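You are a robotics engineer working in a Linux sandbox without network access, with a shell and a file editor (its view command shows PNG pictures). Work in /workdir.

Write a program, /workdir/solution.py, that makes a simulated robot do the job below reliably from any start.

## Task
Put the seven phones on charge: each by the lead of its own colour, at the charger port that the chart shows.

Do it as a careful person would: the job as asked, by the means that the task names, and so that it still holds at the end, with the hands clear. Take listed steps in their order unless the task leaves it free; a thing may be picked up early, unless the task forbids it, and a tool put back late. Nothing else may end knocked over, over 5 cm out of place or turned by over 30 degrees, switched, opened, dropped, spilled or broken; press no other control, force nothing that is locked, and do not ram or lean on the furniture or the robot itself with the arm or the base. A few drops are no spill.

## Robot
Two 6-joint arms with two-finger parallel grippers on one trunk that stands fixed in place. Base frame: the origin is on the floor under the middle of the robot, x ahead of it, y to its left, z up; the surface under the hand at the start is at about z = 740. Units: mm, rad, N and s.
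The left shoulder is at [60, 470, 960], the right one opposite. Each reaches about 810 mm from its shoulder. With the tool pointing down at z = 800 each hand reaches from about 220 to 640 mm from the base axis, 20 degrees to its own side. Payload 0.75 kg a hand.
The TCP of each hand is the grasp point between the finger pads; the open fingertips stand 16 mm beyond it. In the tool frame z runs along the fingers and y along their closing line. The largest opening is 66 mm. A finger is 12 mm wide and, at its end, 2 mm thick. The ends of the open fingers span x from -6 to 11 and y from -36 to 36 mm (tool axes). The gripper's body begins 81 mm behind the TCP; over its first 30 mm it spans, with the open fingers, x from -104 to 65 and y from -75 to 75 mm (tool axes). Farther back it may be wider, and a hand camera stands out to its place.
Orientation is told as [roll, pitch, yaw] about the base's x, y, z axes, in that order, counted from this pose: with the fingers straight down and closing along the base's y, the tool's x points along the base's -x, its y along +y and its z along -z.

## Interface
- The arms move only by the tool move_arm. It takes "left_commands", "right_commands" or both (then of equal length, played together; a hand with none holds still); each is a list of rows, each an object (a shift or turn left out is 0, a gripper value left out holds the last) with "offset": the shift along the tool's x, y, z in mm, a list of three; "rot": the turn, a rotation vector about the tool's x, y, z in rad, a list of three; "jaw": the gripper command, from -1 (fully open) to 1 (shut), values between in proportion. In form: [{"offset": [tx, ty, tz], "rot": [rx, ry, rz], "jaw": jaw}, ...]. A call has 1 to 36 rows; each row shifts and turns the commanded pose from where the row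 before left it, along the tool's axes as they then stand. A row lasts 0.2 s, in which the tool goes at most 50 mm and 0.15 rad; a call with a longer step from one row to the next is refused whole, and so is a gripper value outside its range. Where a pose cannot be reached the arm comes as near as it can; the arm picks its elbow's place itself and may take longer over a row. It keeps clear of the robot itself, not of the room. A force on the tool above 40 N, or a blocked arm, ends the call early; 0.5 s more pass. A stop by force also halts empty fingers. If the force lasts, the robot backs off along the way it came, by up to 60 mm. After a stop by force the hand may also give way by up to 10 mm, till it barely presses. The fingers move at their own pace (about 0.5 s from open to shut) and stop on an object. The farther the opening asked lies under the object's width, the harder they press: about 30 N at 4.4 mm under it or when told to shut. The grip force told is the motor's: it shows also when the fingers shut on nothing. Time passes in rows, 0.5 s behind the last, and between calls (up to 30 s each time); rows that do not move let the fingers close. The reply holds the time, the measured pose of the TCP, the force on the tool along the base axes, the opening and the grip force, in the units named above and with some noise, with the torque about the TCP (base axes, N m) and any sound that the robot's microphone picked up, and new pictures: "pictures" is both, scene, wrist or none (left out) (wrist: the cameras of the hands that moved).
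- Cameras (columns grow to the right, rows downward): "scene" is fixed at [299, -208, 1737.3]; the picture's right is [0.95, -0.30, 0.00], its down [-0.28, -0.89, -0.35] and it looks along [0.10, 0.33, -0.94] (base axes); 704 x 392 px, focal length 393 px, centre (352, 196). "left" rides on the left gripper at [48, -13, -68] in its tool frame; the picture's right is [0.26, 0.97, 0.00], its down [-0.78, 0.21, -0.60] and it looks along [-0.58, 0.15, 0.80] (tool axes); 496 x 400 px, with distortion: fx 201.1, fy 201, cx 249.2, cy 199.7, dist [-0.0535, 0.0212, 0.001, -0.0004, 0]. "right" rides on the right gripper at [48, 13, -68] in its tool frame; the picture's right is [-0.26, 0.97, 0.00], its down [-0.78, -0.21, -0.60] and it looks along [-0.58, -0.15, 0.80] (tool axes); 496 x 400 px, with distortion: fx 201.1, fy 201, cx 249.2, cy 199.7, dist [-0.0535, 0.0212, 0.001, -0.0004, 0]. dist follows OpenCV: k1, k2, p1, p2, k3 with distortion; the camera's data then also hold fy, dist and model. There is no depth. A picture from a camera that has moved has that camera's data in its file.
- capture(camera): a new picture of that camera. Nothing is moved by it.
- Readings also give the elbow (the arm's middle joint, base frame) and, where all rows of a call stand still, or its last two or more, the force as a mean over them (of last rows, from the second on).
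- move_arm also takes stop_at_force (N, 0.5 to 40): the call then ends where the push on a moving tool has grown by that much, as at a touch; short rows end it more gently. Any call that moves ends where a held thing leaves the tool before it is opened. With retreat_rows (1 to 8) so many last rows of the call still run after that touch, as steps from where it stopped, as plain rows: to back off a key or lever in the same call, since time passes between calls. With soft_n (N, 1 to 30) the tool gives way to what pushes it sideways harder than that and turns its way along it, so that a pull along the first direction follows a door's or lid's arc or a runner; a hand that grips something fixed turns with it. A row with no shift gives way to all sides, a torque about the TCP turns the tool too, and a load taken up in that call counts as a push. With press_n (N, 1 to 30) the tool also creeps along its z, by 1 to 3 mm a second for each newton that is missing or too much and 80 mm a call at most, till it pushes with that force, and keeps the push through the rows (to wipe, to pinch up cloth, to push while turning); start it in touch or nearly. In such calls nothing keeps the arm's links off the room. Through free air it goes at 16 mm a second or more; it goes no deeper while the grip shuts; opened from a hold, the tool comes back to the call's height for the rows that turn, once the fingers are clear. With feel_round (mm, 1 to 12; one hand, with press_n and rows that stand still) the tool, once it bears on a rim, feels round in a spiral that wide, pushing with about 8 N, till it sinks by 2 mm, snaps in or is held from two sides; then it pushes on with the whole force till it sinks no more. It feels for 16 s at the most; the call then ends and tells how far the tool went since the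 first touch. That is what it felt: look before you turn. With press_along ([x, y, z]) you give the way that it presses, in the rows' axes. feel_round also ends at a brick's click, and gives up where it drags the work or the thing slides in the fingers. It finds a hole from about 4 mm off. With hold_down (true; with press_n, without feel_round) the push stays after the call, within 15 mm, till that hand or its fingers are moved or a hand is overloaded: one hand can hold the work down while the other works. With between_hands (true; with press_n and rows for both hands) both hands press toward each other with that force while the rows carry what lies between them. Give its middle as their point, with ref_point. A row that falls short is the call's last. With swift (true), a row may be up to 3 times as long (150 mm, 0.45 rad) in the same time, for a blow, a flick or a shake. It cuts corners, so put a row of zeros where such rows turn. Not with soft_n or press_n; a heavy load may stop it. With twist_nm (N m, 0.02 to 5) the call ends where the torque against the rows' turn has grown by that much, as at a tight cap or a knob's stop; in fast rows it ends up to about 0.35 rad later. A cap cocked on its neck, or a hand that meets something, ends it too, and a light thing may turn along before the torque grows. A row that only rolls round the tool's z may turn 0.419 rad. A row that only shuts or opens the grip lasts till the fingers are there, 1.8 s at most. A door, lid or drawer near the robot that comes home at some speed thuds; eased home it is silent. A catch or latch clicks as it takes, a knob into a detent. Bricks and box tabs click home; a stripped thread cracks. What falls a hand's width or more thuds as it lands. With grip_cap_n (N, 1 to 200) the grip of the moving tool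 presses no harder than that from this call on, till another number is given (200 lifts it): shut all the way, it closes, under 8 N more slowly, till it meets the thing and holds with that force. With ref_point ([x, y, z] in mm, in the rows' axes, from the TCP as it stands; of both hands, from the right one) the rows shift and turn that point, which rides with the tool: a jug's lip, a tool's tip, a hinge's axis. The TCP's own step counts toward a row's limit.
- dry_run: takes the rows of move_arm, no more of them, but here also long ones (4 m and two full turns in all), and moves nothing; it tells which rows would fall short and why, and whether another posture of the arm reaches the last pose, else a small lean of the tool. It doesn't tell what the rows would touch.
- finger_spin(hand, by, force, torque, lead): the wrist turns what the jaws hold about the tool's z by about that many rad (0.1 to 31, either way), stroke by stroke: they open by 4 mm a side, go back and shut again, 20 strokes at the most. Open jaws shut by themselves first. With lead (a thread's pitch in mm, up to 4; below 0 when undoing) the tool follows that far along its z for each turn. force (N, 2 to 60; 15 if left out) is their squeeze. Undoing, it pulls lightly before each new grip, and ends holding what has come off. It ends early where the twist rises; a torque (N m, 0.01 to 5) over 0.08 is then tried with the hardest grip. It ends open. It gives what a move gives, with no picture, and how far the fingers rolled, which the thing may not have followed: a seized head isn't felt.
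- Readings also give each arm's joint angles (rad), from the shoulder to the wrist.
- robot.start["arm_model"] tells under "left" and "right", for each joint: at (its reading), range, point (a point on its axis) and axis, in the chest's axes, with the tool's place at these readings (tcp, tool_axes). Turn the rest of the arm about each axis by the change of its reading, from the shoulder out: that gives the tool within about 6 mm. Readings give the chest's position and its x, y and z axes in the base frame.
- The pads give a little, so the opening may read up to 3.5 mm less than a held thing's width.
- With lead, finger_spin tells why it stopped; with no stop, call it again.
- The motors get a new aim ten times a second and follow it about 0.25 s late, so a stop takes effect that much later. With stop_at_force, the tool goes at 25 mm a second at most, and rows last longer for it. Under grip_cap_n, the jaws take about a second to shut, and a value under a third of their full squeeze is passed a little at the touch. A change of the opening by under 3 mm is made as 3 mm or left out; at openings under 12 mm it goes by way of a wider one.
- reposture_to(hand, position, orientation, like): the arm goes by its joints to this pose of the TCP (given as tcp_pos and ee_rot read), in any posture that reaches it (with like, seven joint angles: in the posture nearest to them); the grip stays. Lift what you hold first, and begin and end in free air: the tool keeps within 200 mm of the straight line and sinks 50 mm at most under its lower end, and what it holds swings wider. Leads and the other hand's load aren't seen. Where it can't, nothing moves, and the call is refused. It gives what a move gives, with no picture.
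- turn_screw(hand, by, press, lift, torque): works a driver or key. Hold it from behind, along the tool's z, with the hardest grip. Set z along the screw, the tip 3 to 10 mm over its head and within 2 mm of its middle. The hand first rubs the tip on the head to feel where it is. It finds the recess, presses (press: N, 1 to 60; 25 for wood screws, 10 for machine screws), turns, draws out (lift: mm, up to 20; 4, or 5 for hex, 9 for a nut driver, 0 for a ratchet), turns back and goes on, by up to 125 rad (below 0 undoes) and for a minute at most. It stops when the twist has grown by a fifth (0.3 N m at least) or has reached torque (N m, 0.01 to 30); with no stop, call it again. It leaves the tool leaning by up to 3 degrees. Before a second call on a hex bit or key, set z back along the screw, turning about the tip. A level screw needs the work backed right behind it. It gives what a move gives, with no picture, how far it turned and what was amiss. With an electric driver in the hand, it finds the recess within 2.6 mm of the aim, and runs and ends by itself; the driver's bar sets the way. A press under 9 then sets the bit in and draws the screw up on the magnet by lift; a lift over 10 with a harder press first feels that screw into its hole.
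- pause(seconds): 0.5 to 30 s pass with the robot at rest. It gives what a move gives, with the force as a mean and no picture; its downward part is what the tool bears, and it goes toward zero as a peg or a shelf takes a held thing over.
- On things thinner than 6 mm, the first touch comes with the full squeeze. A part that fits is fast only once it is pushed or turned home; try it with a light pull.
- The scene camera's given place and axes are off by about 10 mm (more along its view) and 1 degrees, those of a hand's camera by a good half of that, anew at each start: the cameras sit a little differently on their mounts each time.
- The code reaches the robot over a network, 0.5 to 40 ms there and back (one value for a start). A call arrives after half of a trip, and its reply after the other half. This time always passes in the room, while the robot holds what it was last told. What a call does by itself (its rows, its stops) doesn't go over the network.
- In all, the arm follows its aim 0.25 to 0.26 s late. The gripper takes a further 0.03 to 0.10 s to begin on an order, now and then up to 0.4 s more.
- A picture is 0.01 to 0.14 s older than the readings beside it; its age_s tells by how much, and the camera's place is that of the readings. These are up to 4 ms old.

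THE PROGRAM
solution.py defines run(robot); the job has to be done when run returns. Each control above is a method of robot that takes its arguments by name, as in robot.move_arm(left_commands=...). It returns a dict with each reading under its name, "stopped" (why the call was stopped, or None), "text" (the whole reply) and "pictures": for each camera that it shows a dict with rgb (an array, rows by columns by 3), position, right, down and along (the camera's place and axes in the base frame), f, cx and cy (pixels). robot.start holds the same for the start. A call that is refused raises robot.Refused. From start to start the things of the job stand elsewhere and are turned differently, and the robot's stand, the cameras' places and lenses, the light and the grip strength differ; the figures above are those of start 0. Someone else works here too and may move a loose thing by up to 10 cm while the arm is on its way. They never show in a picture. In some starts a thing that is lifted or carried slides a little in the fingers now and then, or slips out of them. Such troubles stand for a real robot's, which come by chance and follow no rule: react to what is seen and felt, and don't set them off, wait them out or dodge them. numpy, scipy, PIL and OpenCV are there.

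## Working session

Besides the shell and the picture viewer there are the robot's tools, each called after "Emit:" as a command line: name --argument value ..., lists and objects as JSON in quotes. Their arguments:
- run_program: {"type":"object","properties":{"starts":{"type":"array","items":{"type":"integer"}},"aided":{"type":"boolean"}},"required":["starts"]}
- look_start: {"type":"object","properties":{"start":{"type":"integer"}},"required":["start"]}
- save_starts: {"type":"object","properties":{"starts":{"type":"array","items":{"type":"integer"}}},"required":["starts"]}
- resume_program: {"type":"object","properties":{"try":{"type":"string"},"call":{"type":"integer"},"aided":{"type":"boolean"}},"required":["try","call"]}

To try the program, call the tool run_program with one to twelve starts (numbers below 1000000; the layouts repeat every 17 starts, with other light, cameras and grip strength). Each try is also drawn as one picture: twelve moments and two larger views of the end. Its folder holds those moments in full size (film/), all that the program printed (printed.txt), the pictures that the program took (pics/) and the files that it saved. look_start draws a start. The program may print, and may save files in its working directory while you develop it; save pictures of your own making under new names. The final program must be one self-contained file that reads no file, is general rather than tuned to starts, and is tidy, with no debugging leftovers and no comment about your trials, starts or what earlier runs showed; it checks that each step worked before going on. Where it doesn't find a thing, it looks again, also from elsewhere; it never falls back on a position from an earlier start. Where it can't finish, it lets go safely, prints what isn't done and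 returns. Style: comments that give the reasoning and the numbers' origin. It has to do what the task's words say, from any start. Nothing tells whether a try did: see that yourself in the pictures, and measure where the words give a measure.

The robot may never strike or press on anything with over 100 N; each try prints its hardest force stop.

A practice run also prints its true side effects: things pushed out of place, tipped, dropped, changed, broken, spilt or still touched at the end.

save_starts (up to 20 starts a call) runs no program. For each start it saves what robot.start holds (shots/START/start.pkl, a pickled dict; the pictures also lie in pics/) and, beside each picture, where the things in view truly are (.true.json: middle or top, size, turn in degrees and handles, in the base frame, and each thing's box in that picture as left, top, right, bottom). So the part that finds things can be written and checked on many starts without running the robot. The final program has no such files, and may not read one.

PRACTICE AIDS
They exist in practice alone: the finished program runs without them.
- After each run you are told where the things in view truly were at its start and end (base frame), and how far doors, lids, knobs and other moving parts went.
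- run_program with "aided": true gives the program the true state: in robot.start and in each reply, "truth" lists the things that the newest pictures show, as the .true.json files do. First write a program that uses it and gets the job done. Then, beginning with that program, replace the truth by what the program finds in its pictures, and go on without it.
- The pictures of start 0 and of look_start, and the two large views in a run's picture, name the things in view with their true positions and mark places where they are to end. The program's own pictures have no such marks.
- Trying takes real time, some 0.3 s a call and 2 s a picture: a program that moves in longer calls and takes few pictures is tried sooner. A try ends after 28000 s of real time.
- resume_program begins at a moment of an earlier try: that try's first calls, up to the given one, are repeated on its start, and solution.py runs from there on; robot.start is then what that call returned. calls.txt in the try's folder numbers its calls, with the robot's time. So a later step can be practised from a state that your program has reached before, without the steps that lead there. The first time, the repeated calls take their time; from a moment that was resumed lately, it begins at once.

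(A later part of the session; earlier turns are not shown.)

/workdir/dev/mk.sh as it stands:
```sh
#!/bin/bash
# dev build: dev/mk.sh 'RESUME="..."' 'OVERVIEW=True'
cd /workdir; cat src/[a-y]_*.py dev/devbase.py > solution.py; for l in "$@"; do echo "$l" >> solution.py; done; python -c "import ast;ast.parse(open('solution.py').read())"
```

```bash
cd /workdir; cp -r src old/src_039; dev/mk.sh CAP=1400; tail -2 solution.py; df -h . | tail -1; du -sh runs
```

```text
    os.makedirs('over',exist_ok=True);cv2.imwrite('over/%04d.png'%CALL[0],im)
CAP=1400
/dev/vda        252G   14G   68G  17% /
12G	runs
```

Emit:
run_program --starts '[154,155,157,158,159,160,161,162,164,165,166,168]' --aided true

```text
start 154: the program ran to its end; ended at 1286 s after 724 calls; force stops 4, the hardest at 40 N; side effects: none; picture: runs/039_start154/film.png
truly, at the start (base frame, mm): red lead middle [412.0, 334.0, 744.0]; wide red plug middle [520.0, 365.0, 744.0], turned -105.0 degrees; narrow red plug middle [506.0, 321.0, 744.0], turned -105.0 degrees; white lead middle [333.0, 344.0, 742.0]; wide white plug middle [427.0, 402.0, 744.0], turned -70.0 degrees; narrow white plug middle [440.0, 358.0, 744.0], turned -70.0 degrees; green lead middle [287.0, 57.0, 742.0]; wide green plug middle [388.0, 99.0, 744.0], turned -80.0 degrees; narrow green plug middle [395.0, 54.0, 744.0], turned -80.0 degrees; yellow lead middle [304.0, 218.0, 742.0]; wide yellow plug middle [412.0, 239.0, 744.0], turned -91.0 degrees; narrow yellow plug middle [409.0, 193.0, 744.0], turned -91.0 degrees; blue lead middle [276.0, -42.0, 742.0]; wide blue plug middle [379.0, -81.0, 744.0], turned -123.0 degrees; narrow blue plug middle [352.0, -118.0, 744.0], turned -123.0 degrees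; purple lead middle [371.0, 59.0, 746.0]
truly, at the end (base frame, mm): red lead middle [452.0, 272.0, 761.0]; wide red plug middle [500.0, 182.0, 760.0], turned -90.0 degrees; narrow red plug middle [550.0, 342.0, 795.0], turned -89.0 degrees; white lead middle [443.0, 282.0, 764.0]; wide white plug middle [500.0, 228.0, 760.0], turned -91.0 degrees; narrow white plug middle [550.0, 258.0, 796.0], turned -90.0 degrees; green lead middle [450.0, 129.0, 759.0]; wide green plug middle [500.0, 44.0, 760.0], turned -91.0 degrees; narrow green plug middle [550.0, 174.0, 796.0], turned -91.0 degrees; yellow lead middle [429.0, 85.0, 762.0]; wide yellow plug middle [500.0, 136.0, 760.0], turned -90.0 degrees; narrow yellow plug middle [550.0, 90.0, 795.0], turned -90.0 degrees; blue lead middle [428.0, 28.0, 759.0]; wide blue plug middle [500.0, 90.0, 760.0], turned -89.0 degrees; narrow blue plug middle [550.0, 6.0, 795.0], turned -91.0 degrees; purple lead middle [433.0, -91.0, 763.0]
The wide purple plug: stopped in row 2 (right hand): the force on the tool passed its limit at 40 N (the readings are from after the stop); the commanded pose is now the measured one.
All seven phones are on charge.

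start 155: the program ran to its end; ended at 1401 s after 776 calls; force stops 5, the hardest at 40 N; side effects: none; picture: runs/039_start155/film.png
truly, at the start (base frame, mm): red lead middle [339.0, 298.0, 742.0]; wide red plug middle [449.0, 303.0, 744.0], turned -99.0 degrees; narrow red plug middle [440.0, 258.0, 744.0], turned -99.0 degrees; white lead middle [412.0, 377.0, 742.0]; narrow white plug middle [511.0, 422.0, 744.0], turned -54.0 degrees; green lead middle [379.0, 160.0, 743.0]; wide green plug middle [488.0, 155.0, 744.0], turned -104.0 degrees; narrow green plug middle [475.0, 111.0, 744.0], turned -102.0 degrees; yellow lead middle [286.0, 169.0, 743.0]; wide yellow plug middle [395.0, 201.0, 744.0], turned -84.0 degrees; narrow yellow plug middle [390.0, 155.0, 744.0], turned -85.0 degrees; blue lead middle [305.0, -130.0, 742.0]; wide blue plug middle [401.0, -78.0, 744.0], turned -74.0 degrees; narrow blue plug middle [412.0, -123.0, 744.0], turned -74.0 degrees; purple lead middle [295.0, -28.0, 742.0]; wide purple plug middle [397.0, 12.0, 744.0], turned -81.0 degrees
truly, at the end (base frame, mm): red lead middle [448.0, 274.0, 762.0]; wide red plug middle [500.0, 182.0, 760.0], turned -90.0 degrees; narrow red plug middle [550.0, 341.0, 796.0], turned -88.0 degrees; white lead middle [442.0, 281.0, 764.0]; wide white plug middle [500.0, 228.0, 760.0], turned -90.0 degrees; narrow white plug middle [550.0, 258.0, 795.0], turned -90.0 degrees; green lead middle [447.0, 126.0, 758.0]; wide green plug middle [500.0, 44.0, 760.0], turned -92.0 degrees; narrow green plug middle [550.0, 174.0, 795.0], turned -90.0 degrees; yellow lead middle [442.0, 89.0, 757.0]; wide yellow plug middle [500.0, 136.0, 760.0], turned -91.0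 degrees; narrow yellow plug middle [550.0, 90.0, 795.0], turned -91.0 degrees; blue lead middle [428.0, 28.0, 760.0]; wide blue plug middle [500.0, 90.0, 760.0], turned -89.0 degrees; narrow blue plug middle [550.0, 6.0, 795.0], turned -93.0 degrees; purple lead middle [432.0, -95.0, 763.0]
All seven phones are on charge.

start 157: the program ran to its end; ended at 1638 s after 845 calls; force stops 6, the hardest at 40 N; side effects: none; picture: runs/039_start157/film.png
truly, at the start (base frame, mm): red lead middle [314.0, 289.0, 744.0]; wide red plug middle [409.0, 346.0, 745.0], turned -72.0 degrees; narrow red plug middle [422.0, 297.0, 744.0], turned -71.0 degrees; white lead middle [276.0, 388.0, 742.0]; wide white plug middle [347.0, 472.0, 744.0], turned -53.0 degrees; narrow white plug middle [374.0, 434.0, 744.0], turned -53.0 degrees; green lead middle [391.0, 71.0, 743.0]; wide green plug middle [470.0, 147.0, 744.0], turned -59.0 degrees; narrow green plug middle [492.0, 107.0, 744.0], turned -59.0 degrees; yellow lead middle [368.0, 282.0, 742.0]; wide yellow plug middle [470.0, 241.0, 744.0], turned -123.0 degrees; narrow yellow plug middle [443.0, 204.0, 744.0], turned -124.0 degrees; blue lead middle [285.0, -118.0, 742.0]; wide blue plug middle [370.0, -48.0, 744.0], turned -62.0 degrees; narrow blue plug middle [389.0, -89.0, 744.0], turned -62.0 degrees; purple lead middle [362.0, 37.0, 743.0]
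truly, at the end (base frame, mm): red lead middle [448.0, 324.0, 762.0]; wide red plug middle [500.0, 232.0, 760.0], turned -90.0 degrees; narrow red plug middle [550.0, 391.0, 796.0], turned -88.0 degrees; white lead middle [442.0, 331.0, 764.0]; wide white plug middle [500.0, 278.0, 760.0], turned -91.0 degrees; narrow white plug middle [550.0, 308.0, 795.0], turned -90.0 degrees; green lead middle [429.0, 176.0, 762.0]; wide green plug middle [500.0, 94.0, 760.0], turned 90.0 degrees; narrow green plug middle [550.0, 224.0, 795.0], turned 90.0 degrees; yellow lead middle [439.0, 142.0, 755.0]; wide yellow plug middle [500.0, 186.0, 760.0], turned -90.0 degrees; narrow yellow plug middle [550.0, 140.0, 796.0], turned -91.0 degrees; blue lead middle [430.0, 80.0, 759.0]; wide blue plug middle [500.0, 140.0, 760.0], turned -89.0 degrees; narrow blue plug middle [550.0, 56.0, 795.0], turned -91.0 degrees; purple lead middle [429.0, -38.0, 759.0]
All seven phones are on charge.

start 158: the program ran to its end; ended at 1396 s after 770 calls; force stops 4, the hardest at 40 N; side effects: none; picture: runs/039_start158/film.png
truly, at the start (base frame, mm): red lead middle [407.0, 319.0, 744.0]; wide red plug middle [498.0, 376.0, 744.0], turned -103.0 degrees; narrow red plug middle [486.0, 332.0, 744.0], turned -103.0 degrees; white lead middle [320.0, 286.0, 742.0]; wide white plug middle [417.0, 340.0, 744.0], turned -73.0 degrees; narrow white plug middle [428.0, 295.0, 744.0], turned -73.0 degrees; green lead middle [277.0, 87.0, 742.0]; wide green plug middle [387.0, 96.0, 744.0], turned -97.0 degrees; narrow green plug middle [378.0, 51.0, 744.0], turned -97.0 degrees; yellow lead middle [279.0, 150.0, 742.0]; wide yellow plug middle [386.0, 176.0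, 744.0], turned -88.0 degrees; narrow yellow plug middle [385.0, 130.0, 744.0], turned -88.0 degrees; blue lead middle [376.0, -104.0, 742.0]; wide blue plug middle [481.0, -72.0, 744.0], turned -85.0 degrees; narrow blue plug middle [483.0, -118.0, 744.0], turned -85.0 degrees; purple lead middle [407.0, 50.0, 742.0]
truly, at the end (base frame, mm): red lead middle [457.0, 269.0, 763.0]; wide red plug middle [500.0, 182.0, 760.0], turned -90.0 degrees; narrow red plug middle [550.0, 342.0, 796.0], turned -90.0 degrees; white lead middle [453.0, 285.0, 771.0]; wide white plug middle [500.0, 228.0, 760.0], turned -90.0 degrees; narrow white plug middle [550.0, 258.0, 795.0], turned -91.0 degrees; green lead middle [442.0, 130.0, 762.0]; wide green plug middle [500.0, 44.0, 760.0], turned -92.0 degrees; narrow green plug middle [550.0, 174.0, 795.0], turned -90.0 degrees; yellow lead middle [430.0, 85.0, 761.0]; wide yellow plug middle [500.0, 136.0, 760.0], turned -91.0 degrees; narrow yellow plug middle [550.0, 90.0, 795.0], turned -90.0 degrees; blue lead middle [431.0, 18.0, 757.0]; wide blue plug middle [500.0, 89.0, 760.0], turned -87.0 degrees; narrow blue plug middle [550.0, 6.0, 795.0], turned -93.0 degrees; purple lead middle [473.0, -119.0, 759.0]
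The wide purple plug: stopped in row 13 (right hand): the force on the tool changed by as much as was asked; the commanded pose now lies on the row's line, as far along as the tool got.
All seven phones are on charge.

start 159: the program ran to its end; ended at 1508 s after 788 calls; force stops 2, the hardest at 40 N; side effects: none; picture: runs/039_start159/film.png
truly, at the start (base frame, mm): red lead middle [377.0, 193.0, 743.0]; wide red plug middle [484.0, 220.0, 744.0], turned -88.0 degrees; narrow red plug middle [482.0, 174.0, 744.0], turned -88.0 degrees; white lead middle [364.0, 413.0, 742.0]; wide white plug middle [462.0, 466.0, 744.0], turned -74.0 degrees; narrow white plug middle [472.0, 421.0, 744.0], turned -74.0 degrees; green lead middle [326.0, 59.0, 742.0]; wide green plug middle [431.0, 93.0, 744.0], turned -84.0 degrees; narrow green plug middle [434.0, 47.0, 744.0], turned -84.0 degrees; yellow lead middle [302.0, 206.0, 743.0]; wide yellow plug middle [411.0, 198.0, 745.0], turned -107.0 degrees; narrow yellow plug middle [396.0, 151.0, 744.0], turned -112.0 degrees; blue lead middle [411.0, -187.0, 746.0]; wide blue plug middle [513.0, -151.0, 744.0], turned -82.0 degrees; narrow blue plug middle [517.0, -196.0, 744.0], turned -82.0 degrees; purple lead middle [320.0, -63.0, 742.0]
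truly, at the end (base frame, mm): red lead middle [445.0, 272.0, 760.0]; wide red plug middle [500.0, 183.0, 760.0], turned -93.0 degrees; narrow red plug middle [550.0, 342.0, 795.0], turned -89.0 degrees; white lead middle [443.0, 281.0, 764.0]; wide white plug middle [500.0, 228.0, 760.0], turned -90.0 degrees; narrow white plug middle [550.0, 258.0, 796.0], turned -90.0 degrees; green lead middle [444.0, 130.0, 761.0]; wide green plug middle [500.0, 44.0, 760.0], turned -91.0 degrees; narrow green plug middle [550.0, 174.0, 795.0], turned -90.0 degrees; yellow lead middle [435.0, 75.0, 762.0]; wide yellow plug middle [500.0, 136.0, 760.0], turned -90.0 degrees; narrow yellow plug middle [550.0, 90.0, 795.0], turned -90.0 degrees; blue lead middle [431.0, 27.0, 756.0]; wide blue plug middle [500.0, 90.0, 760.0], turned -89.0 degrees; narrow blue plug middle [550.0, 7.0, 795.0], turned -92.0 degrees; purple lead middle [431.0, -92.0, 761.0]
All seven phones are on charge.

start 160: the program ran to its end; ended at 1387 s after 750 calls; force stops 4, the hardest at 40 N; side effects: none; picture: runs/039_start160/film.png
truly, at the start (base frame, mm): red lead middle [273.0, 314.0, 742.0]; wide red plug middle [381.0, 294.0, 744.0], turned -113.0 degrees; narrow red plug middle [361.0, 252.0, 744.0], turned -113.0 degrees; white lead middle [389.0, 362.0, 742.0]; wide white plug middle [476.0, 430.0, 744.0], turned -64.0 degrees; narrow white plug middle [494.0, 388.0, 744.0], turned -64.0 degrees; green lead middle [348.0, 129.0, 742.0]; wide green plug middle [459.0, 124.0, 744.0], turned -104.0 degrees; narrow green plug middle [445.0, 80.0, 744.0], turned -104.0 degrees; yellow lead middle [264.0, 212.0, 743.0]; wide yellow plug middle [370.0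, 177.0, 744.0], turned -120.0 degrees; narrow yellow plug middle [342.0, 139.0, 744.0], turned -119.0 degrees; blue lead middle [264.0, -111.0, 742.0]; wide blue plug middle [367.0, -72.0, 744.0], turned -81.0 degrees; narrow blue plug middle [371.0, -118.0, 744.0], turned -81.0 degrees; purple lead middle [333.0, -38.0, 742.0]
truly, at the end (base frame, mm): red lead middle [449.0, 274.0, 762.0]; wide red plug middle [500.0, 182.0, 760.0], turned -90.0 degrees; narrow red plug middle [550.0, 341.0, 796.0], turned -88.0 degrees; white lead middle [442.0, 281.0, 764.0]; wide white plug middle [500.0, 228.0, 760.0], turned -90.0 degrees; narrow white plug middle [550.0, 258.0, 795.0], turned -90.0 degrees; green lead middle [449.0, 128.0, 757.0]; wide green plug middle [500.0, 44.0, 760.0], turned -91.0 degrees; narrow green plug middle [550.0, 173.0, 795.0], turned -89.0 degrees; yellow lead middle [430.0, 85.0, 762.0]; wide yellow plug middle [500.0, 136.0, 760.0], turned -90.0 degrees; narrow yellow plug middle [550.0, 90.0, 795.0], turned -90.0 degrees; blue lead middle [427.0, 28.0, 759.0]; wide blue plug middle [500.0, 90.0, 760.0], turned -89.0 degrees; narrow blue plug middle [550.0, 6.0, 795.0], turned -91.0 degrees; purple lead middle [431.0, -93.0, 763.0]
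All seven phones are on charge.

start 161: the program ran to its end; ended at 1282 s after 709 calls; force stops 5, the hardest at 40 N; side effects: none; picture: runs/039_start161/film.png
truly, at the start (base frame, mm): red lead middle [250.0, 216.0, 742.0]; wide red plug middle [326.0, 295.0, 744.0], turned -56.0 degrees; narrow red plug middle [350.0, 256.0, 744.0], turned -56.0 degrees; white lead middle [345.0, 347.0, 742.0]; wide white plug middle [452.0, 372.0, 744.0], turned -89.0 degrees; narrow white plug middle [451.0, 326.0, 744.0], turned -89.0 degrees; green lead middle [278.0, 82.0, 742.0]; wide green plug middle [380.0, 123.0, 744.0], turned -80.0 degrees; narrow green plug middle [385.0, 78.0, 744.0], turned -80.0 degrees; yellow lead middle [357.0, 119.0, 743.0]; wide yellow plug middle [463.0, 148.0, 744.0], turned -88.0 degrees; narrow yellow plug middle [463.0, 102.0, 744.0], turned -88.0 degrees; blue lead middle [284.0, -134.0, 742.0]; wide blue plug middle [382.0, -85.0, 744.0], turned -76.0 degrees; narrow blue plug middle [391.0, -130.0, 744.0], turned -76.0 degrees; purple lead middle [288.0, -60.0, 742.0]
truly, at the end (base frame, mm): red lead middle [448.0, 274.0, 762.0]; wide red plug middle [501.0, 182.0, 760.0], turned -90.0 degrees; narrow red plug middle [550.0, 341.0, 795.0], turned -86.0 degrees; white lead middle [441.0, 280.0, 765.0]; wide white plug middle [500.0, 228.0, 760.0], turned -91.0 degrees; narrow white plug middle [550.0, 258.0, 796.0], turned -90.0 degrees; green lead middle [441.0, 129.0, 765.0]; wide green plug middle [500.0, 45.0, 760.0], turned -93.0 degrees; narrow green plug middle [550.0, 174.0, 795.0], turned -89.0 degrees; yellow lead middle [442.0, 92.0, 753.0]; wide yellow plug middle [500.0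, 136.0, 760.0], turned -90.0 degrees; narrow yellow plug middle [550.0, 90.0, 795.0], turned -91.0 degrees; blue lead middle [429.0, 31.0, 760.0]; wide blue plug middle [500.0, 90.0, 760.0], turned -90.0 degrees; narrow blue plug middle [550.0, 6.0, 796.0], turned -92.0 degrees; purple lead middle [432.0, -93.0, 761.0]
All seven phones are on charge.

start 162: the program ran to its end; ended at 2426 s after 1188 calls; force stops 4, the hardest at 40 N; side effects: none; picture: runs/039_start162/film.png
truly, at the start (base frame, mm): red lead middle [283.0, 311.0, 742.0]; wide red plug middle [389.0, 282.0, 744.0], turned -117.0 degrees; narrow red plug middle [366.0, 242.0, 744.0], turned -117.0 degrees; white lead middle [397.0, 444.0, 742.0]; wide white plug middle [505.0, 420.0, 744.0], turned -114.0 degrees; narrow white plug middle [484.0, 379.0, 744.0], turned -114.0 degrees; green lead middle [298.0, 120.0, 743.0]; wide green plug middle [407.0, 99.0, 744.0], turned -113.0 degrees; narrow green plug middle [387.0, 58.0, 744.0], turned -113.0 degrees; yellow lead middle [340.0, 195.0, 742.0]; wide yellow plug middle [450.0, 206.0, 744.0], turned -97.0 degrees; narrow yellow plug middle [442.0, 160.0, 744.0], turned -97.0 degrees; blue lead middle [382.0, -2.0, 742.0]; wide blue plug middle [483.0, -45.0, 744.0], turned -125.0 degrees; narrow blue plug middle [455.0, -81.0, 744.0], turned -125.0 degrees; purple lead middle [367.0, 114.0, 742.0]
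truly, at the end (base frame, mm): red lead middle [448.0, 275.0, 762.0]; wide red plug middle [500.0, 182.0, 760.0], turned -90.0 degrees; narrow red plug middle [550.0, 342.0, 796.0], turned -89.0 degrees; white lead middle [440.0, 279.0, 764.0]; wide white plug middle [500.0, 228.0, 760.0], turned -90.0 degrees; narrow white plug middle [550.0, 258.0, 795.0], turned -90.0 degrees; green lead middle [452.0, 129.0, 758.0]; wide green plug middle [500.0, 44.0, 760.0], turned -91.0 degrees; narrow green plug middle [550.0, 174.0, 796.0], turned -90.0 degrees; yellow lead middle [429.0, 85.0, 763.0]; wide yellow plug middle [500.0, 136.0, 760.0], turned -90.0 degrees; narrow yellow plug middle [550.0, 90.0, 795.0], turned -90.0 degrees; blue lead middle [428.0, 28.0, 759.0]; wide blue plug middle [500.0, 90.0, 760.0], turned -89.0 degrees; narrow blue plug middle [550.0, 6.0, 795.0], turned -91.0 degrees; purple lead middle [448.0, -90.0, 765.0]
The narrow green plug: the fingers are 0.0 mm apart, which is not the plug's width.
The wide purple plug: the fingers are 7.8 mm apart, which is not the plug's width.
The narrow purple plug: the fingers are 6.8 mm apart, which is not the plug's width.
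The narrow purple plug: the fingers are 7.5 mm apart, which is not the plug's width.
The narrow purple plug: the fingers are 6.8 mm apart, which is not the plug's width.
The narrow purple plug: the fingers are 6.8 mm apart, which is not the plug's width.
The narrow purple plug: the plug cannot be made out between the fingers.
the fingers did not shut on the purple cord alone.
the fingers did not shut on the purple cord alone.
the fingers did not shut on the purple cord alone.
The narrow purple plug: the plug is not where it was seen.
The narrow purple plug: the right hand stopped short.
All seven phones are on charge.

start 164: the program ran to its end; ended at 1294 s after 722 calls; force stops 3, the hardest at 40 N; side effects: none; picture: runs/039_start164/film.png
truly, at the start (base frame, mm): red lead middle [245.0, 255.0, 742.0]; wide red plug middle [320.0, 335.0, 744.0], turned -56.0 degrees; narrow red plug middle [345.0, 295.0, 744.0], turned -56.0 degrees; white lead middle [344.0, 435.0, 742.0]; wide white plug middle [423.0, 512.0, 744.0], turned -58.0 degrees; narrow white plug middle [446.0, 472.0, 744.0], turned -58.0 degrees; green lead middle [325.0, 171.0, 742.0]; wide green plug middle [436.0, 166.0, 744.0], turned -105.0 degrees; narrow green plug middle [422.0, 122.0, 744.0], turned -105.0 degrees; yellow lead middle [367.0, 298.0, 744.0]; wide yellow plug middle [461.0, 263.0, 744.0], turned -123.0 degrees; narrow yellow plug middle [433.0, 226.0, 744.0], turned -123.0 degrees; blue lead middle [352.0, -109.0, 742.0]; wide blue plug middle [433.0, -35.0, 744.0], turned -60.0 degrees; narrow blue plug middle [454.0, -76.0, 744.0], turned -60.0 degrees; purple lead middle [358.0, 57.0, 742.0]
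truly, at the end (base frame, mm): red lead middle [447.0, 324.0, 762.0]; wide red plug middle [500.0, 232.0, 760.0], turned -91.0 degrees; narrow red plug middle [550.0, 391.0, 795.0], turned -86.0 degrees; white lead middle [441.0, 330.0, 764.0]; wide white plug middle [500.0, 278.0, 760.0], turned -91.0 degrees; narrow white plug middle [550.0, 308.0, 795.0], turned -90.0 degrees; green lead middle [454.0, 180.0, 758.0]; wide green plug middle [500.0, 94.0, 760.0], turned -91.0 degrees; narrow green plug middle [550.0, 224.0, 796.0], turned -90.0 degrees; yellow lead middle [433.0, 151.0, 761.0]; wide yellow plug middle [501.0, 186.0, 760.0], turned -90.0 degrees; narrow yellow plug middle [550.0, 140.0, 795.0], turned -90.0 degrees; blue lead middle [430.0, 79.0, 757.0]; wide blue plug middle [500.0, 140.0, 760.0], turned -90.0 degrees; narrow blue plug middle [550.0, 56.0, 795.0], turned -92.0 degrees; purple lead middle [430.0, -41.0, 762.0]
All seven phones are on charge.

start 165: the program ran to its end; ended at 1386 s after 756 calls; force stops 4, the hardest at 40 N; side effects: none; picture: runs/039_start165/film.png
truly, at the start (base frame, mm): red lead middle [252.0, 260.0, 742.0]; wide red plug middle [359.0, 284.0, 744.0], turned -90.0 degrees; narrow red plug middle [357.0, 238.0, 744.0], turned -90.0 degrees; white lead middle [333.0, 421.0, 742.0]; wide white plug middle [443.0, 435.0, 744.0], turned -95.0 degrees; narrow white plug middle [436.0, 390.0, 744.0], turned -95.0 degrees; green lead middle [275.0, 135.0, 742.0]; wide green plug middle [380.0, 170.0, 744.0], turned -84.0 degrees; narrow green plug middle [383.0, 124.0, 744.0], turned -84.0 degrees; yellow lead middle [371.0, 187.0, 743.0]; wide yellow plug middle [474.0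, 221.0, 744.0], turned -84.0 degrees; narrow yellow plug middle [477.0, 175.0, 744.0], turned -84.0 degrees; blue lead middle [298.0, -40.0, 743.0]; wide blue plug middle [408.0, -37.0, 745.0], turned -98.0 degrees; narrow blue plug middle [398.0, -80.0, 744.0], turned -101.0 degrees; purple lead middle [338.0, 11.0, 743.0]
truly, at the end (base frame, mm): red lead middle [444.0, 326.0, 767.0]; wide red plug middle [500.0, 232.0, 760.0], turned -90.0 degrees; narrow red plug middle [550.0, 392.0, 796.0], turned -90.0 degrees; white lead middle [444.0, 333.0, 763.0]; wide white plug middle [500.0, 278.0, 760.0], turned -91.0 degrees; narrow white plug middle [550.0, 308.0, 795.0], turned -90.0 degrees; green lead middle [441.0, 178.0, 768.0]; wide green plug middle [500.0, 94.0, 760.0], turned -90.0 degrees; narrow green plug middle [550.0, 224.0, 795.0], turned -90.0 degrees; yellow lead middle [433.0, 150.0, 755.0]; wide yellow plug middle [500.0, 186.0, 760.0], turned -90.0 degrees; narrow yellow plug middle [550.0, 140.0, 795.0], turned -91.0 degrees; blue lead middle [433.0, 78.0, 756.0]; wide blue plug middle [500.0, 140.0, 760.0], turned -89.0 degrees; narrow blue plug middle [550.0, 56.0, 796.0], turned -91.0 degrees; purple lead middle [433.0, -36.0, 761.0]
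All seven phones are on charge.

start 166: the program ran to its end; ended at 1499 s after 831 calls; force stops 3, the hardest at 40 N; side effects: none; picture: runs/039_start166/film.png
truly, at the start (base frame, mm): red lead middle [376.0, 221.0, 742.0]; wide red plug middle [468.0, 280.0, 744.0], turned -70.0 degrees; narrow red plug middle [482.0, 236.0, 744.0], turned -70.0 degrees; white lead middle [438.0, 304.0, 742.0]; wide white plug middle [531.0, 364.0, 744.0], turned -68.0 degrees; narrow white plug middle [546.0, 320.0, 744.0], turned -68.0 degrees; green lead middle [381.0, 18.0, 742.0]; wide green plug middle [481.0, 56.0, 744.0], turned -84.0 degrees; narrow green plug middle [492.0, 11.0, 744.0], turned -82.0 degrees; yellow lead middle [308.0, 117.0, 742.0]; wide yellow plug middle [392.0, 189.0, 744.0], turned -61.0 degrees; narrow yellow plug middle [412.0, 148.0, 744.0], turned -61.0 degrees; blue lead middle [287.0, -60.0, 742.0]; wide blue plug middle [394.0, -69.0, 744.0], turned -107.0 degrees; narrow blue plug middle [383.0, -113.0, 744.0], turned -109.0 degrees; purple lead middle [285.0, 23.0, 744.0]
truly, at the end (base frame, mm): red lead middle [447.0, 274.0, 767.0]; wide red plug middle [500.0, 182.0, 760.0], turned -91.0 degrees; narrow red plug middle [550.0, 342.0, 796.0], turned -90.0 degrees; white lead middle [448.0, 285.0, 762.0]; wide white plug middle [500.0, 228.0, 760.0], turned -90.0 degrees; narrow white plug middle [550.0, 258.0, 795.0], turned -90.0 degrees; green lead middle [441.0, 128.0, 764.0]; wide green plug middle [500.0, 44.0, 760.0], turned -91.0 degrees; narrow green plug middle [550.0, 174.0, 795.0], turned -90.0 degrees; yellow lead middle [429.0, 98.0, 755.0]; wide yellow plug middle [500.0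, 136.0, 760.0], turned -89.0 degrees; narrow yellow plug middle [550.0, 90.0, 795.0], turned -91.0 degrees; blue lead middle [428.0, 26.0, 762.0]; wide blue plug middle [500.0, 90.0, 760.0], turned -89.0 degrees; narrow blue plug middle [550.0, 6.0, 796.0], turned -91.0 degrees; purple lead middle [431.0, -94.0, 761.0]
All seven phones are on charge.

start 168: the program ran to its end; ended at 3164 s after 1454 calls; force stops 4, the hardest at 43 N; side effects: none; picture: runs/039_start168/film.png
truly, at the start (base frame, mm): red lead middle [384.0, 207.0, 742.0]; wide red plug middle [481.0, 257.0, 744.0], turned -75.0 degrees; narrow red plug middle [491.0, 212.0, 744.0], turned -75.0 degrees; white lead middle [396.0, 467.0, 742.0]; wide white plug middle [502.0, 434.0, 744.0], turned -120.0 degrees; narrow white plug middle [477.0, 395.0, 744.0], turned -120.0 degrees; green lead middle [384.0, 98.0, 744.0]; wide green plug middle [487.0, 132.0, 744.0], turned -85.0 degrees; narrow green plug middle [492.0, 87.0, 744.0], turned -86.0 degrees; yellow lead middle [301.0, 98.0, 744.0]; wide yellow plug middle [405.0, 138.0, 744.0], turned -83.0 degrees; narrow yellow plug middle [408.0, 91.0, 744.0], turned -79.0 degrees; blue lead middle [392.0, -180.0, 742.0]; wide blue plug middle [477.0, -134.0, 744.0], turned -54.0 degrees; narrow blue plug middle [503.0, -172.0, 744.0], turned -54.0 degrees; purple lead middle [364.0, 53.0, 743.0]
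truly, at the end (base frame, mm): red lead middle [448.0, 276.0, 762.0]; wide red plug middle [500.0, 182.0, 760.0], turned -91.0 degrees; narrow red plug middle [550.0, 342.0, 795.0], turned -90.0 degrees; white lead middle [437.0, 274.0, 764.0]; wide white plug middle [500.0, 228.0, 760.0], turned -91.0 degrees; narrow white plug middle [550.0, 258.0, 795.0], turned -90.0 degrees; green lead middle [441.0, 126.0, 759.0]; wide green plug middle [500.0, 44.0, 760.0], turned -92.0 degrees; narrow green plug middle [550.0, 174.0, 795.0], turned -88.0 degrees; yellow lead middle [469.0, 72.0, 783.0]; wide yellow plug middle [500.0, 136.0, 760.0], turned 92.0 degrees; narrow yellow plug middle [550.0, 90.0, 796.0], turned -90.0 degrees; blue lead middle [426.0, 39.0, 761.0]; wide blue plug middle [500.0, 90.0, 760.0], turned -89.0 degrees; narrow blue plug middle [550.0, 6.0, 795.0], turned -90.0 degrees; purple lead middle [435.0, -32.0, 759.0]
the fingers did not shut on the yellow cord alone.
the fingers did not shut on the yellow cord alone.
the fingers did not shut on the yellow cord alone.
The narrow yellow plug: the fingers are 6.9 mm apart, which is not the plug's width.
The narrow yellow plug: the fingers are 6.9 mm apart, which is not the plug's width.
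The narrow yellow plug: the fingers are 6.8 mm apart, which is not the plug's width.
The narrow yellow plug: the fingers are 7.8 mm apart, which is not the plug's width.
The narrow yellow plug: the fingers shut on something else than the plug alone.
The narrow yellow plug: the fingers shut on something else than the plug alone.
The narrow yellow plug: the fingers shut on something else than the plug alone.
The narrow yellow plug: neither it nor its cord lies where a hand can take it.
The narrow yellow plug: neither it nor its cord lies where a hand can take it.
The narrow yellow plug: neither it nor its cord lies where a hand can take it.
the fingers did not shut on the yellow cord alone.
the yellow cord is not where it was seen.
the yellow cord is not where it was seen.
The narrow yellow plug: the fingers shut on something else than the plug alone.
The narrow yellow plug: the fingers are 6.8 mm apart, which is not the plug's width.
The narrow yellow plug: the plug cannot be made out between the fingers.
The narrow yellow plug: the plug is not where it was seen.
The narrow yellow plug: the fingers are 6.9 mm apart, which is not the plug's width.
The narrow yellow plug: the fingers are 6.8 mm apart, which is not the plug's width.
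The narrow yellow plug: stopped in row 4 (left hand): the force on the tool passed its limit at 43 N (the readings are from after the stop); the commanded pose is now the measured one.
All seven phones are on charge.
```

```bash
cd /workdir; cat dev/sum.py | head -30; python dev/sum.py 039 2>&1 | cut -c1-200 | head -40; for s in 154 155 157 158 159 160 161 162 164 165 166 168; do echo -n "$s: "; tail -40 runs/039_start$s/notes.txt | grep "sitting \(purple\|orange\)" | tail -5 | awk '{printf "%s %s %s %s %s| ",$3,$4,$5,$6,$7}'; echo; done
```

```text
import sys,glob
for name in sys.argv[1:]:
  for run in sorted(glob.glob('/workdir/runs/'+name.replace('_','_start')+('' if '_' in name else '*'))):
    out=[]
    for l in open(run+'/notes.txt'):
        w=l.split()
        if len(w)<3: continue
        if w[1]=='=====':
            if w[2]=='survey': out.append('|')
            elif w[2] in('room','tug','relay'): out.append(f'{w[0][1:]}{w[2].upper()}:{w[3][0]}{w[4][0]}')
            else: out.append(f'{w[0][1:]}{w[2][0]}{w[3][0]}')
        elif w[1]=='shift': out[-1]+='~'
        elif w[1]=='TROUBLE': out[-1]+='!'
    print(run.split('/')[-1].replace('start',''),' '.join(out));print()
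039_154 | 38ROOM:bn~ 56ROOM:bw~ 74pn 108pw! | 160ROOM:yn~ 177ROOM:gn~ 195gw 232gn | 280bw 316bn | 368yn 404yw | 452rw 488rn | 534ww 571wn | 614ow 651on |

039_155 | 34RELAY:gx | 67rw 103rn | 154ww 189wn | 238gw 280gn | 323ROOM:yw~ 341yn 357yn 406yw | 450ROOM:bn~ 467ROOM:bw~ 484pn 520pw 536pw | 582bw 620bn | 691ow 726on |

039_157 | 33rw 68rn | 115RELAY:px | 145ww 180wn | 226ROOM:bn~ 244ROOM:bw~ 261pn~ 279pn 338pw | 388RELAY:gx | 421yn 457yw 489yw | 539gn 573gw | 619bw 635bw 671bn | 716ow~ 733ow 770on |

039_158 | 34ROOM:pn~ 51ROOM:gn~ 68bw~ 86bw 123bn | 175ROOM:ww~ 192rw 228rn | 278ww 312wn 328wn | 372ROOM:yw~ 390ROOM:yn~ 407gw 441gn | 490ROOM:pn~ 508pn 545pw! 562pw | 608yn 641yw | 683ow 717on |

039_159 | 35RELAY:yx | 69RELAY:rx | 103ROOM:yn~ 121ROOM:rn~ 138rw 173rn | 222ROOM:gn~ 240gw 273gn | 326pn 358pw | 410bw~ 427bw 462bn | 517yn 552yw 569yw | 615ww 652wn | 698ow 736on |

039_160 | 37rw 73rn | 125ww 164wn | 214RELAY:gx | 244ROOM:gn~ 261gw 299gn | 350ROOM:bn~ 367pn 401pw | 444bw~ 461bw 496bn | 544yn 580yw | 624ow 659on |

039_161 | 35ROOM:bn~ 52ROOM:bw~ 69pn 104pw | 153ROOM:gn~ 170yn 206yw | 251ROOM:wn~ 269rw 303rn | 349ww 386wn | 431gw 448gw 484gn | 527bw 564bn 581bn | 625ow 661on |

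039_162 | 38ROOM:yn~ 55ROOM:gn~ 72gw 107gn! 153gn | 207RELAY:px | 245pw~ 262pw! 281pw 325pn~ 353pn! 372pn! 395pn! 411pn! 430pn 451pn! | 489RELAY:po | 529RELAY:px! | 556RELAY:px! | 585bw 621bn | 675yn 

039_164 | 31ROOM:bn~ 49ROOM:bw~ 68pn 103pw | 150ROOM:yn~ 167ROOM:gn~ 184gw 221gn | 269bw 304bn | 353yn 386yw | 430ROOM:rn~ 448rw 486rn | 533ww 569wn | 612ow~ 629ow 665on |

039_165 | 40ww 78wn | 126ROOM:pw~ 145yn 179yw | 225ROOM:rn~ 242rw 278rn | 325bw 360bn | 407pn 441pw 458pw | 530ROOM:gn 551ROOM:gn 553gw 569gw 604gn | 645ow~ 662ow 700on |

039_166 | 44ROOM:rw~ 62ROOM:rn~ 79ww 125wn | 178ROOM:rn~ 196rw 212rw 247rn | 296ROOM:bn~ 323ROOM:bw~ 340pn 375pw | 421ROOM:gw~ 439yn 472yw | 519ROOM:gn~ 536gw 555gw 590gn | 636ow 670on | 715bw 776bn |

039_168 | 38ROOM:rn~ 57rw 94rn | 147ww 183wn | 235RELAY:gx | 272ROOM:bw~ 289pw~ 307pw 342pn | 391RELAY:yx! | 416RELAY:yx! | 441RELAY:yx! | 467RELAY:gx | 498gw 535gn | 582bw 598bw~ 615bw 651bn | 706ow 

154: orange narrow 0.90 [ 0.25| purple narrow 0.88 [-1.2 0.06| purple wide 0.71 [-0.21 0.13| orange wide 0.88 [-0.7 -0.18| 
155: orange narrow 0.90 [-0.41 -0.16| purple narrow 0.94 [-0.71 0.22| purple wide 0.85 [-0.25 0.32| orange wide 0.93 [-0.51 -0.09| 
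157: orange narrow 0.97 [-0.53 0.09| purple narrow 0.96 [-0.68 0.14| purple wide 0.95 [-0.67 0.12| orange wide 0.98 [-0.72 -0.3| 
158: orange narrow 0.91 [ 0.04| purple narrow 0.87 [-0.63 0.15| purple wide 0.72 [-0.28 0.02| orange wide 0.90 [-0.86 -0.31| 
159: orange narrow 0.96 [-0.4 -0.02| purple narrow 0.88 [-0.91 0.1| purple wide 0.84 [-0.61 0.2| orange wide 0.93 [-0.7 -0.23| 
160: orange narrow 0.91 [ 0.2| purple narrow 0.90 [-1.08 0.23| purple wide 0.77 [-0.39 0.26| orange wide 0.88 [-0.52 -0.27| 
161: orange narrow 0.99 [ 0.09| purple narrow 0.91 [-1.39 0.17| purple wide 0.83 [-0.59 0.| orange wide 0.95 [-0.54 0.09| 
162: orange narrow 0.96 [ 0.2| purple narrow 0.94 [-0.93 0.13| purple wide 0.91 [-0.31 -0.01| orange wide 0.84 [-0.48 -0.21| 
164: orange narrow 0.93 [-0.49 0.17| purple narrow 0.94 [-0.77 -0.18| purple wide 0.88 [-0.78 0.03| orange wide 0.88 [-0.89 -0.29| 
165: orange narrow 0.99 [-0.18 0.13| purple narrow 0.96 [-0.91 -0.12| purple wide 0.91 [-0.46 0.1| orange wide 0.99 [-1.09 -0.2| 
166: orange narrow 1.00 [-0.43 0.2| purple narrow 0.91 [-0.79 -0.05| purple wide 0.98 [-0.6 -0.04| orange wide 0.70 [ 0.4| 
168: orange narrow 0.87 [-0.57 0.22| purple narrow 0.96 [-0.94 0.32| purple wide 0.91 [-0.76 -0.28| orange wide 1.00 [-0.38 0.01| 
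```

View /workdir/runs/039_start168/film.png

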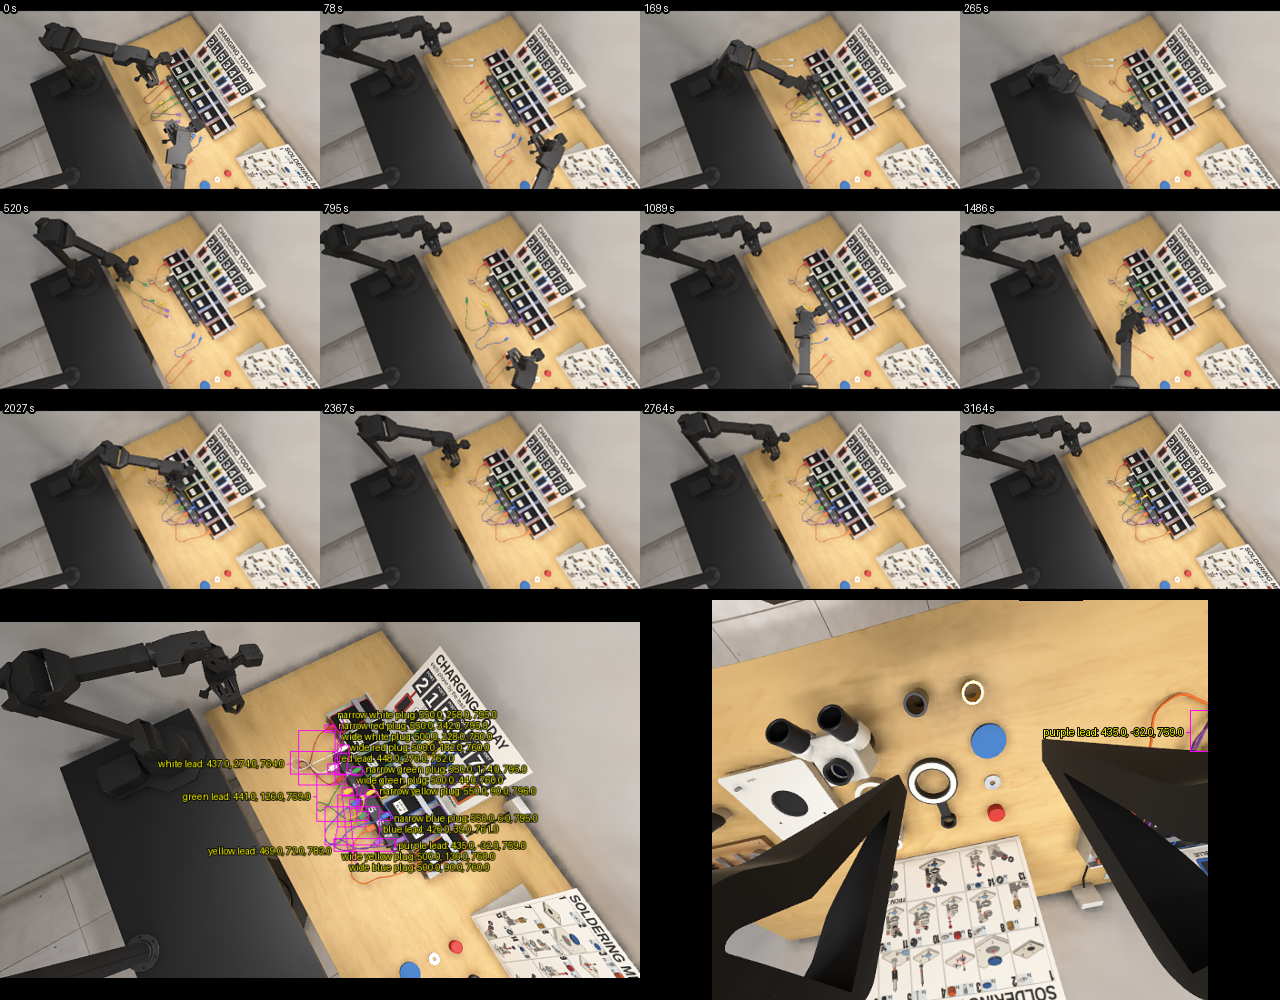

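```bash
cd /workdir; python dev/sum.py 039_162 039_168; grep -E "===== relay|  relay|  cord|TROUBLE.*cord|laying|down 0.70| shut " runs/039_start168/notes.txt | grep -A6 "===== relay" | cut -c1-140 | head -70; grep -E "===== relay|  relay|  cord|TROUBLE.*cord|laying|down 0.70| shut " runs/039_start162/notes.txt | grep -A6 "===== relay" | cut -c1-140 | head -50
```

```text
039_162 | 38ROOM:yn~ 55ROOM:gn~ 72gw 107gn! 153gn | 207RELAY:px | 245pw~ 262pw! 281pw 325pn~ 353pn! 372pn! 395pn! 411pn! 430pn 451pn! | 489RELAY:po | 529RELAY:px! | 556RELAY:px! | 585bw 621bn | 675yn 711yw | 755rw 792rn | 843ww 878wn | 925ow 962on | 1006RELAY:px! | 1028ROOM:pn~ 1046pw 1084pn! 1092pn! 1111pn |

039_168 | 38ROOM:rn~ 57rw 94rn | 147ww 183wn | 235RELAY:gx | 272ROOM:bw~ 289pw~ 307pw 342pn | 391RELAY:yx! | 416RELAY:yx! | 441RELAY:yx! | 467RELAY:gx | 498gw 535gn | 582bw 598bw~ 615bw 651bn | 706ow 742on | 785RELAY:yx | 824yn! 840yn! 857yn! 874yn! 892yn! | 916RELAY:yx | 944yn! 960yn! 988yn! 1008yn! 1028yn! | 1057RELAY:yx | 1091RELAY:yx! | 1112RELAY:yx! | 1126RELAY:yx! | 1140yn! 1155yn! 1178yn! 1198yn! 1209yn! | 1241RELAY:yx | 1279RELAY:yx | 1306yw 1342yn 1375yn! 1392yn! 1403yn |

#235 ===== relay green x
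#237   relay green 0.68 [-168.76   25.89    2.  ] 11.16 4 left
#237   laying left 260 [-235.  280.    0.] -75.00 2.10
#239   cord 0 1.00
#244   down 0.70 [-0.27  0.08  1.27 -0.42 -0.6   0.11] [-2.1  2.2  7.4]
#245   shut 1.60 33.20 [-0.58  1.16  0.94 -0.14 -0.52  0.33]
#281   down 0.70 [-1.14 -0.64  1.32  0.14 -0.1   0.33] [-2.6 -1.7  2.8]
--
#391 ===== relay yellow x
#392   relay yellow -3.09 [-127.32 -144.28    2.  ] -17.59 2 right
#392   laying right 250 [-235. -260.    0.] 75.00 3.54
#394   cord 1 1.00
#399   down 0.70 [-0.31  1.12  1.74  0.22 -0.19 -0.02] [-0.1  0.6  2.2]
#400   shut 0.00 32.50 [-0.6   1.02  1.04  0.21 -0.19 -0.03]
#400 TROUBLE the fingers did not shut on the yellow cord alone
#416 ===== relay yellow x
#417   relay yellow -3.25 [-124.08 -146.81    2.  ] -14.47 0 right
#417   laying right 240 [-235. -240.    0.] 75.00 3.75
#419   cord -1 1.00
#424   down 0.70 [ 0.12 -0.52  1.12  0.24 -0.27  0.01] [ 0.2 -0.4  5.5]
#425   shut 0.40 32.90 [ 0.1  -1.51  1.11  0.06 -0.21 -0.05]
#425 TROUBLE the fingers did not shut on the yellow cord alone
#441 ===== relay yellow x
#442   relay yellow -2.65 [-104.71 -153.18    2.  ] 21.22 0 right
#442   laying right 240 [-235. -240.    0.] 75.00 3.98
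#444   cord 2 0.96
#449   down 0.70 [-2.19 -0.71  0.99  0.03 -0.09  0.14] [-5.6 -4.8  5.1]
#450   shut 0.00 29.90 [-2.29  0.02  1.12  0.17  0.04  0.32]
#450 TROUBLE the fingers did not shut on the yellow cord alone
#467 ===== relay green x
#468   relay green -3.91 [-236.22  -78.33    2.  ] -31.24 0 right
#468   laying right 240 [-235. -260.    0.] 75.00 2.62
#470   cord 0 1.00
#475   down 0.70 [ 0.13 -1.11  1.59  0.02 -0.37 -0.03] [-0.2 -2.6  7.7]
#476   shut 2.00 33.20 [-0.41 -1.81  1.78 -0.22 -0.33 -0.09]
#507   down 0.70 [ 0.67  1.84  1.53  0.31 -0.27 -0.43] [-5.3 13.7  2.5]
--
#785 ===== relay yellow x
#786   relay yellow -3.95 [-225.34 -124.49    2.  ] 81.98 0 left
#786   laying left 240 [-265.  340.    0.] 0.00 2.11
#789   cord -1 1.00
#794   down 0.70 [ 1.65  1.12  1.42 -0.83 -0.92  0.2 ] [ 1.4 -0.7  6.3]
#795   shut 1.50 33.10 [-1.28  1.    1.27 -0.52 -0.67 -0.03]
#832   down 0.70 [-0.83 -0.8   1.13 -1.01 -0.83  1.2 ] [-2.6  1.5 10.4]
--
#916 ===== relay yellow x
#918   relay yellow -0.79 [-236.19  196.37    2.  ] -26.23 2 left
#918   laying left 250 [-265.  340.    0.] 0.00 2.54
#920   cord 10 0.89
#925   down 0.70 [-0.4   0.71  1.13 -1.09 -0.78  0.23] [0.8 2.1 5.2]
#926   shut 0.80 32.90 [ 0.61  2.63  1.01 -0.88 -0.76  0.34]
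#956   down 0.70 [-0.74  0.17  1.07 -0.93 -0.4  -0.94] [-0.3 -0.7  4.8]
--
#1057 ===== relay yellow x
#1059   relay yellow 2.69 [-215.88  300.91    2.  ] 24.96 18 left
#1059   laying left 330 [-250.  380.    0.] -75.00 3.60
#1061   cord 1 1.00
#1066   down 0.70 [-0.09 -0.39  0.96 -1.06 -0.83  0.45] [0.3 0.5 7.2]
#1067   shut 1.70 33.20 [-2.18  4.77  0.76 -0.67 -0.19  0.66]
#1091 ===== relay yellow x
#1092   relay yellow -1.19 [-232.11  358.9     2.  ] -39.65 0 left
#1092   laying left 240 [-265.  340.    0.] 0.00 3.30
#1094   cord -13 0.12
#1099   down 0.70 [-0.47 -1.45  0.99 -1.09 -0.86 -0.14] [ 0.6 -1.   2.8]
#1100   shut 0.00 25.70 [-0.66 -1.45  0.89 -1.09 -0.85 -0.14]
#1100 TROUBLE the fingers did not shut on the yellow cord alone
#1112 ===== relay yellow x
#1114   relay yellow 3.47 [-246.12  364.82    2.  ] -27.82 18 left
#1114   laying left 330 [-250.  240.    0.] -75.00 4.33
#1116   cord 0 -1.00
#207 ===== relay purple x
#208   relay purple -3.96 [-201.6    11.61    2.  ] -32.61 0 left
#208   laying left 240 [-220.   60.    0.] -75.00 2.41
#210   cord 0 1.00
#215   down 0.70 [-0.16  0.08  1.82 -0.14 -1.   -0.28] [-1.7  3.   5.1]
#216   shut 2.00 30.20 [-1.37 -1.14  1.54 -0.26 -0.97 -0.39]
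#254   down 0.70 [ 2.06  0.93  1.96 -0.32 -1.    0.02] [-0.7  1.8  7.1]
--
#489 ===== relay purple out
#489   laying right 330 [-250. -360.    0.] 75.00 2.51
#497   down 0.70 [ 0.4   0.11  1.02  0.63 -0.16 -0.08] [ 0.2 -1.4  4. ]
#498   shut 16.00 29.80 [ 0.43  0.54  0.69  0.53 -0.53 -0.27]
#529 ===== relay purple x
#530   relay purple -1.72 [-254.09 -177.16    2.  ] 73.28 2 right
#530   laying right 250 [-250. -220.    0.] 0.00 1.63
#533   cord -4 0.40
#538   down 0.70 [ 0.69 -0.1   2.54  0.93 -0.83 -0.24] [-1.2 -3.3  7.2]
#539   shut 0.00 23.00 [ 0.09  0.69  2.84  0.96 -0.72 -0.25]
#539 TROUBLE the fingers did not shut on the purple cord alone
#556 ===== relay purple x
#557   relay purple -1.76 [-234.61 -166.53    2.  ] 67.14 2 right
#557   laying right 250 [-250. -220.    0.] 0.00 1.53
#560   cord 10 1.00
#565   down 0.70 [-0.39 -0.02  1.71  0.88 -0.65 -0.09] [0.2 1.4 4.1]
#566   shut 0.00 25.30 [-0.23 -0.9   0.78  0.64 -0.84 -0.13]
#566 TROUBLE the fingers did not shut on the purple cord alone
--
#1006 ===== relay purple x
#1007   relay purple -3.71 [-252.25 -177.97    2.  ] 79.03 0 right
#1007   laying right 240 [-265. -340.    0.] 0.00 1.25
#1009   cord -9 0.80
#1014   down 0.70 [ 1.17  0.77  1.5   1.16 -0.8   0.17] [-0.3  0.   3.3]
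#1015   shut 0.00 25.20 [ 0.99  0.26  0.38  1.06 -0.68  0.23]
#1015 TROUBLE the fingers did not shut on the purple cord alone
```

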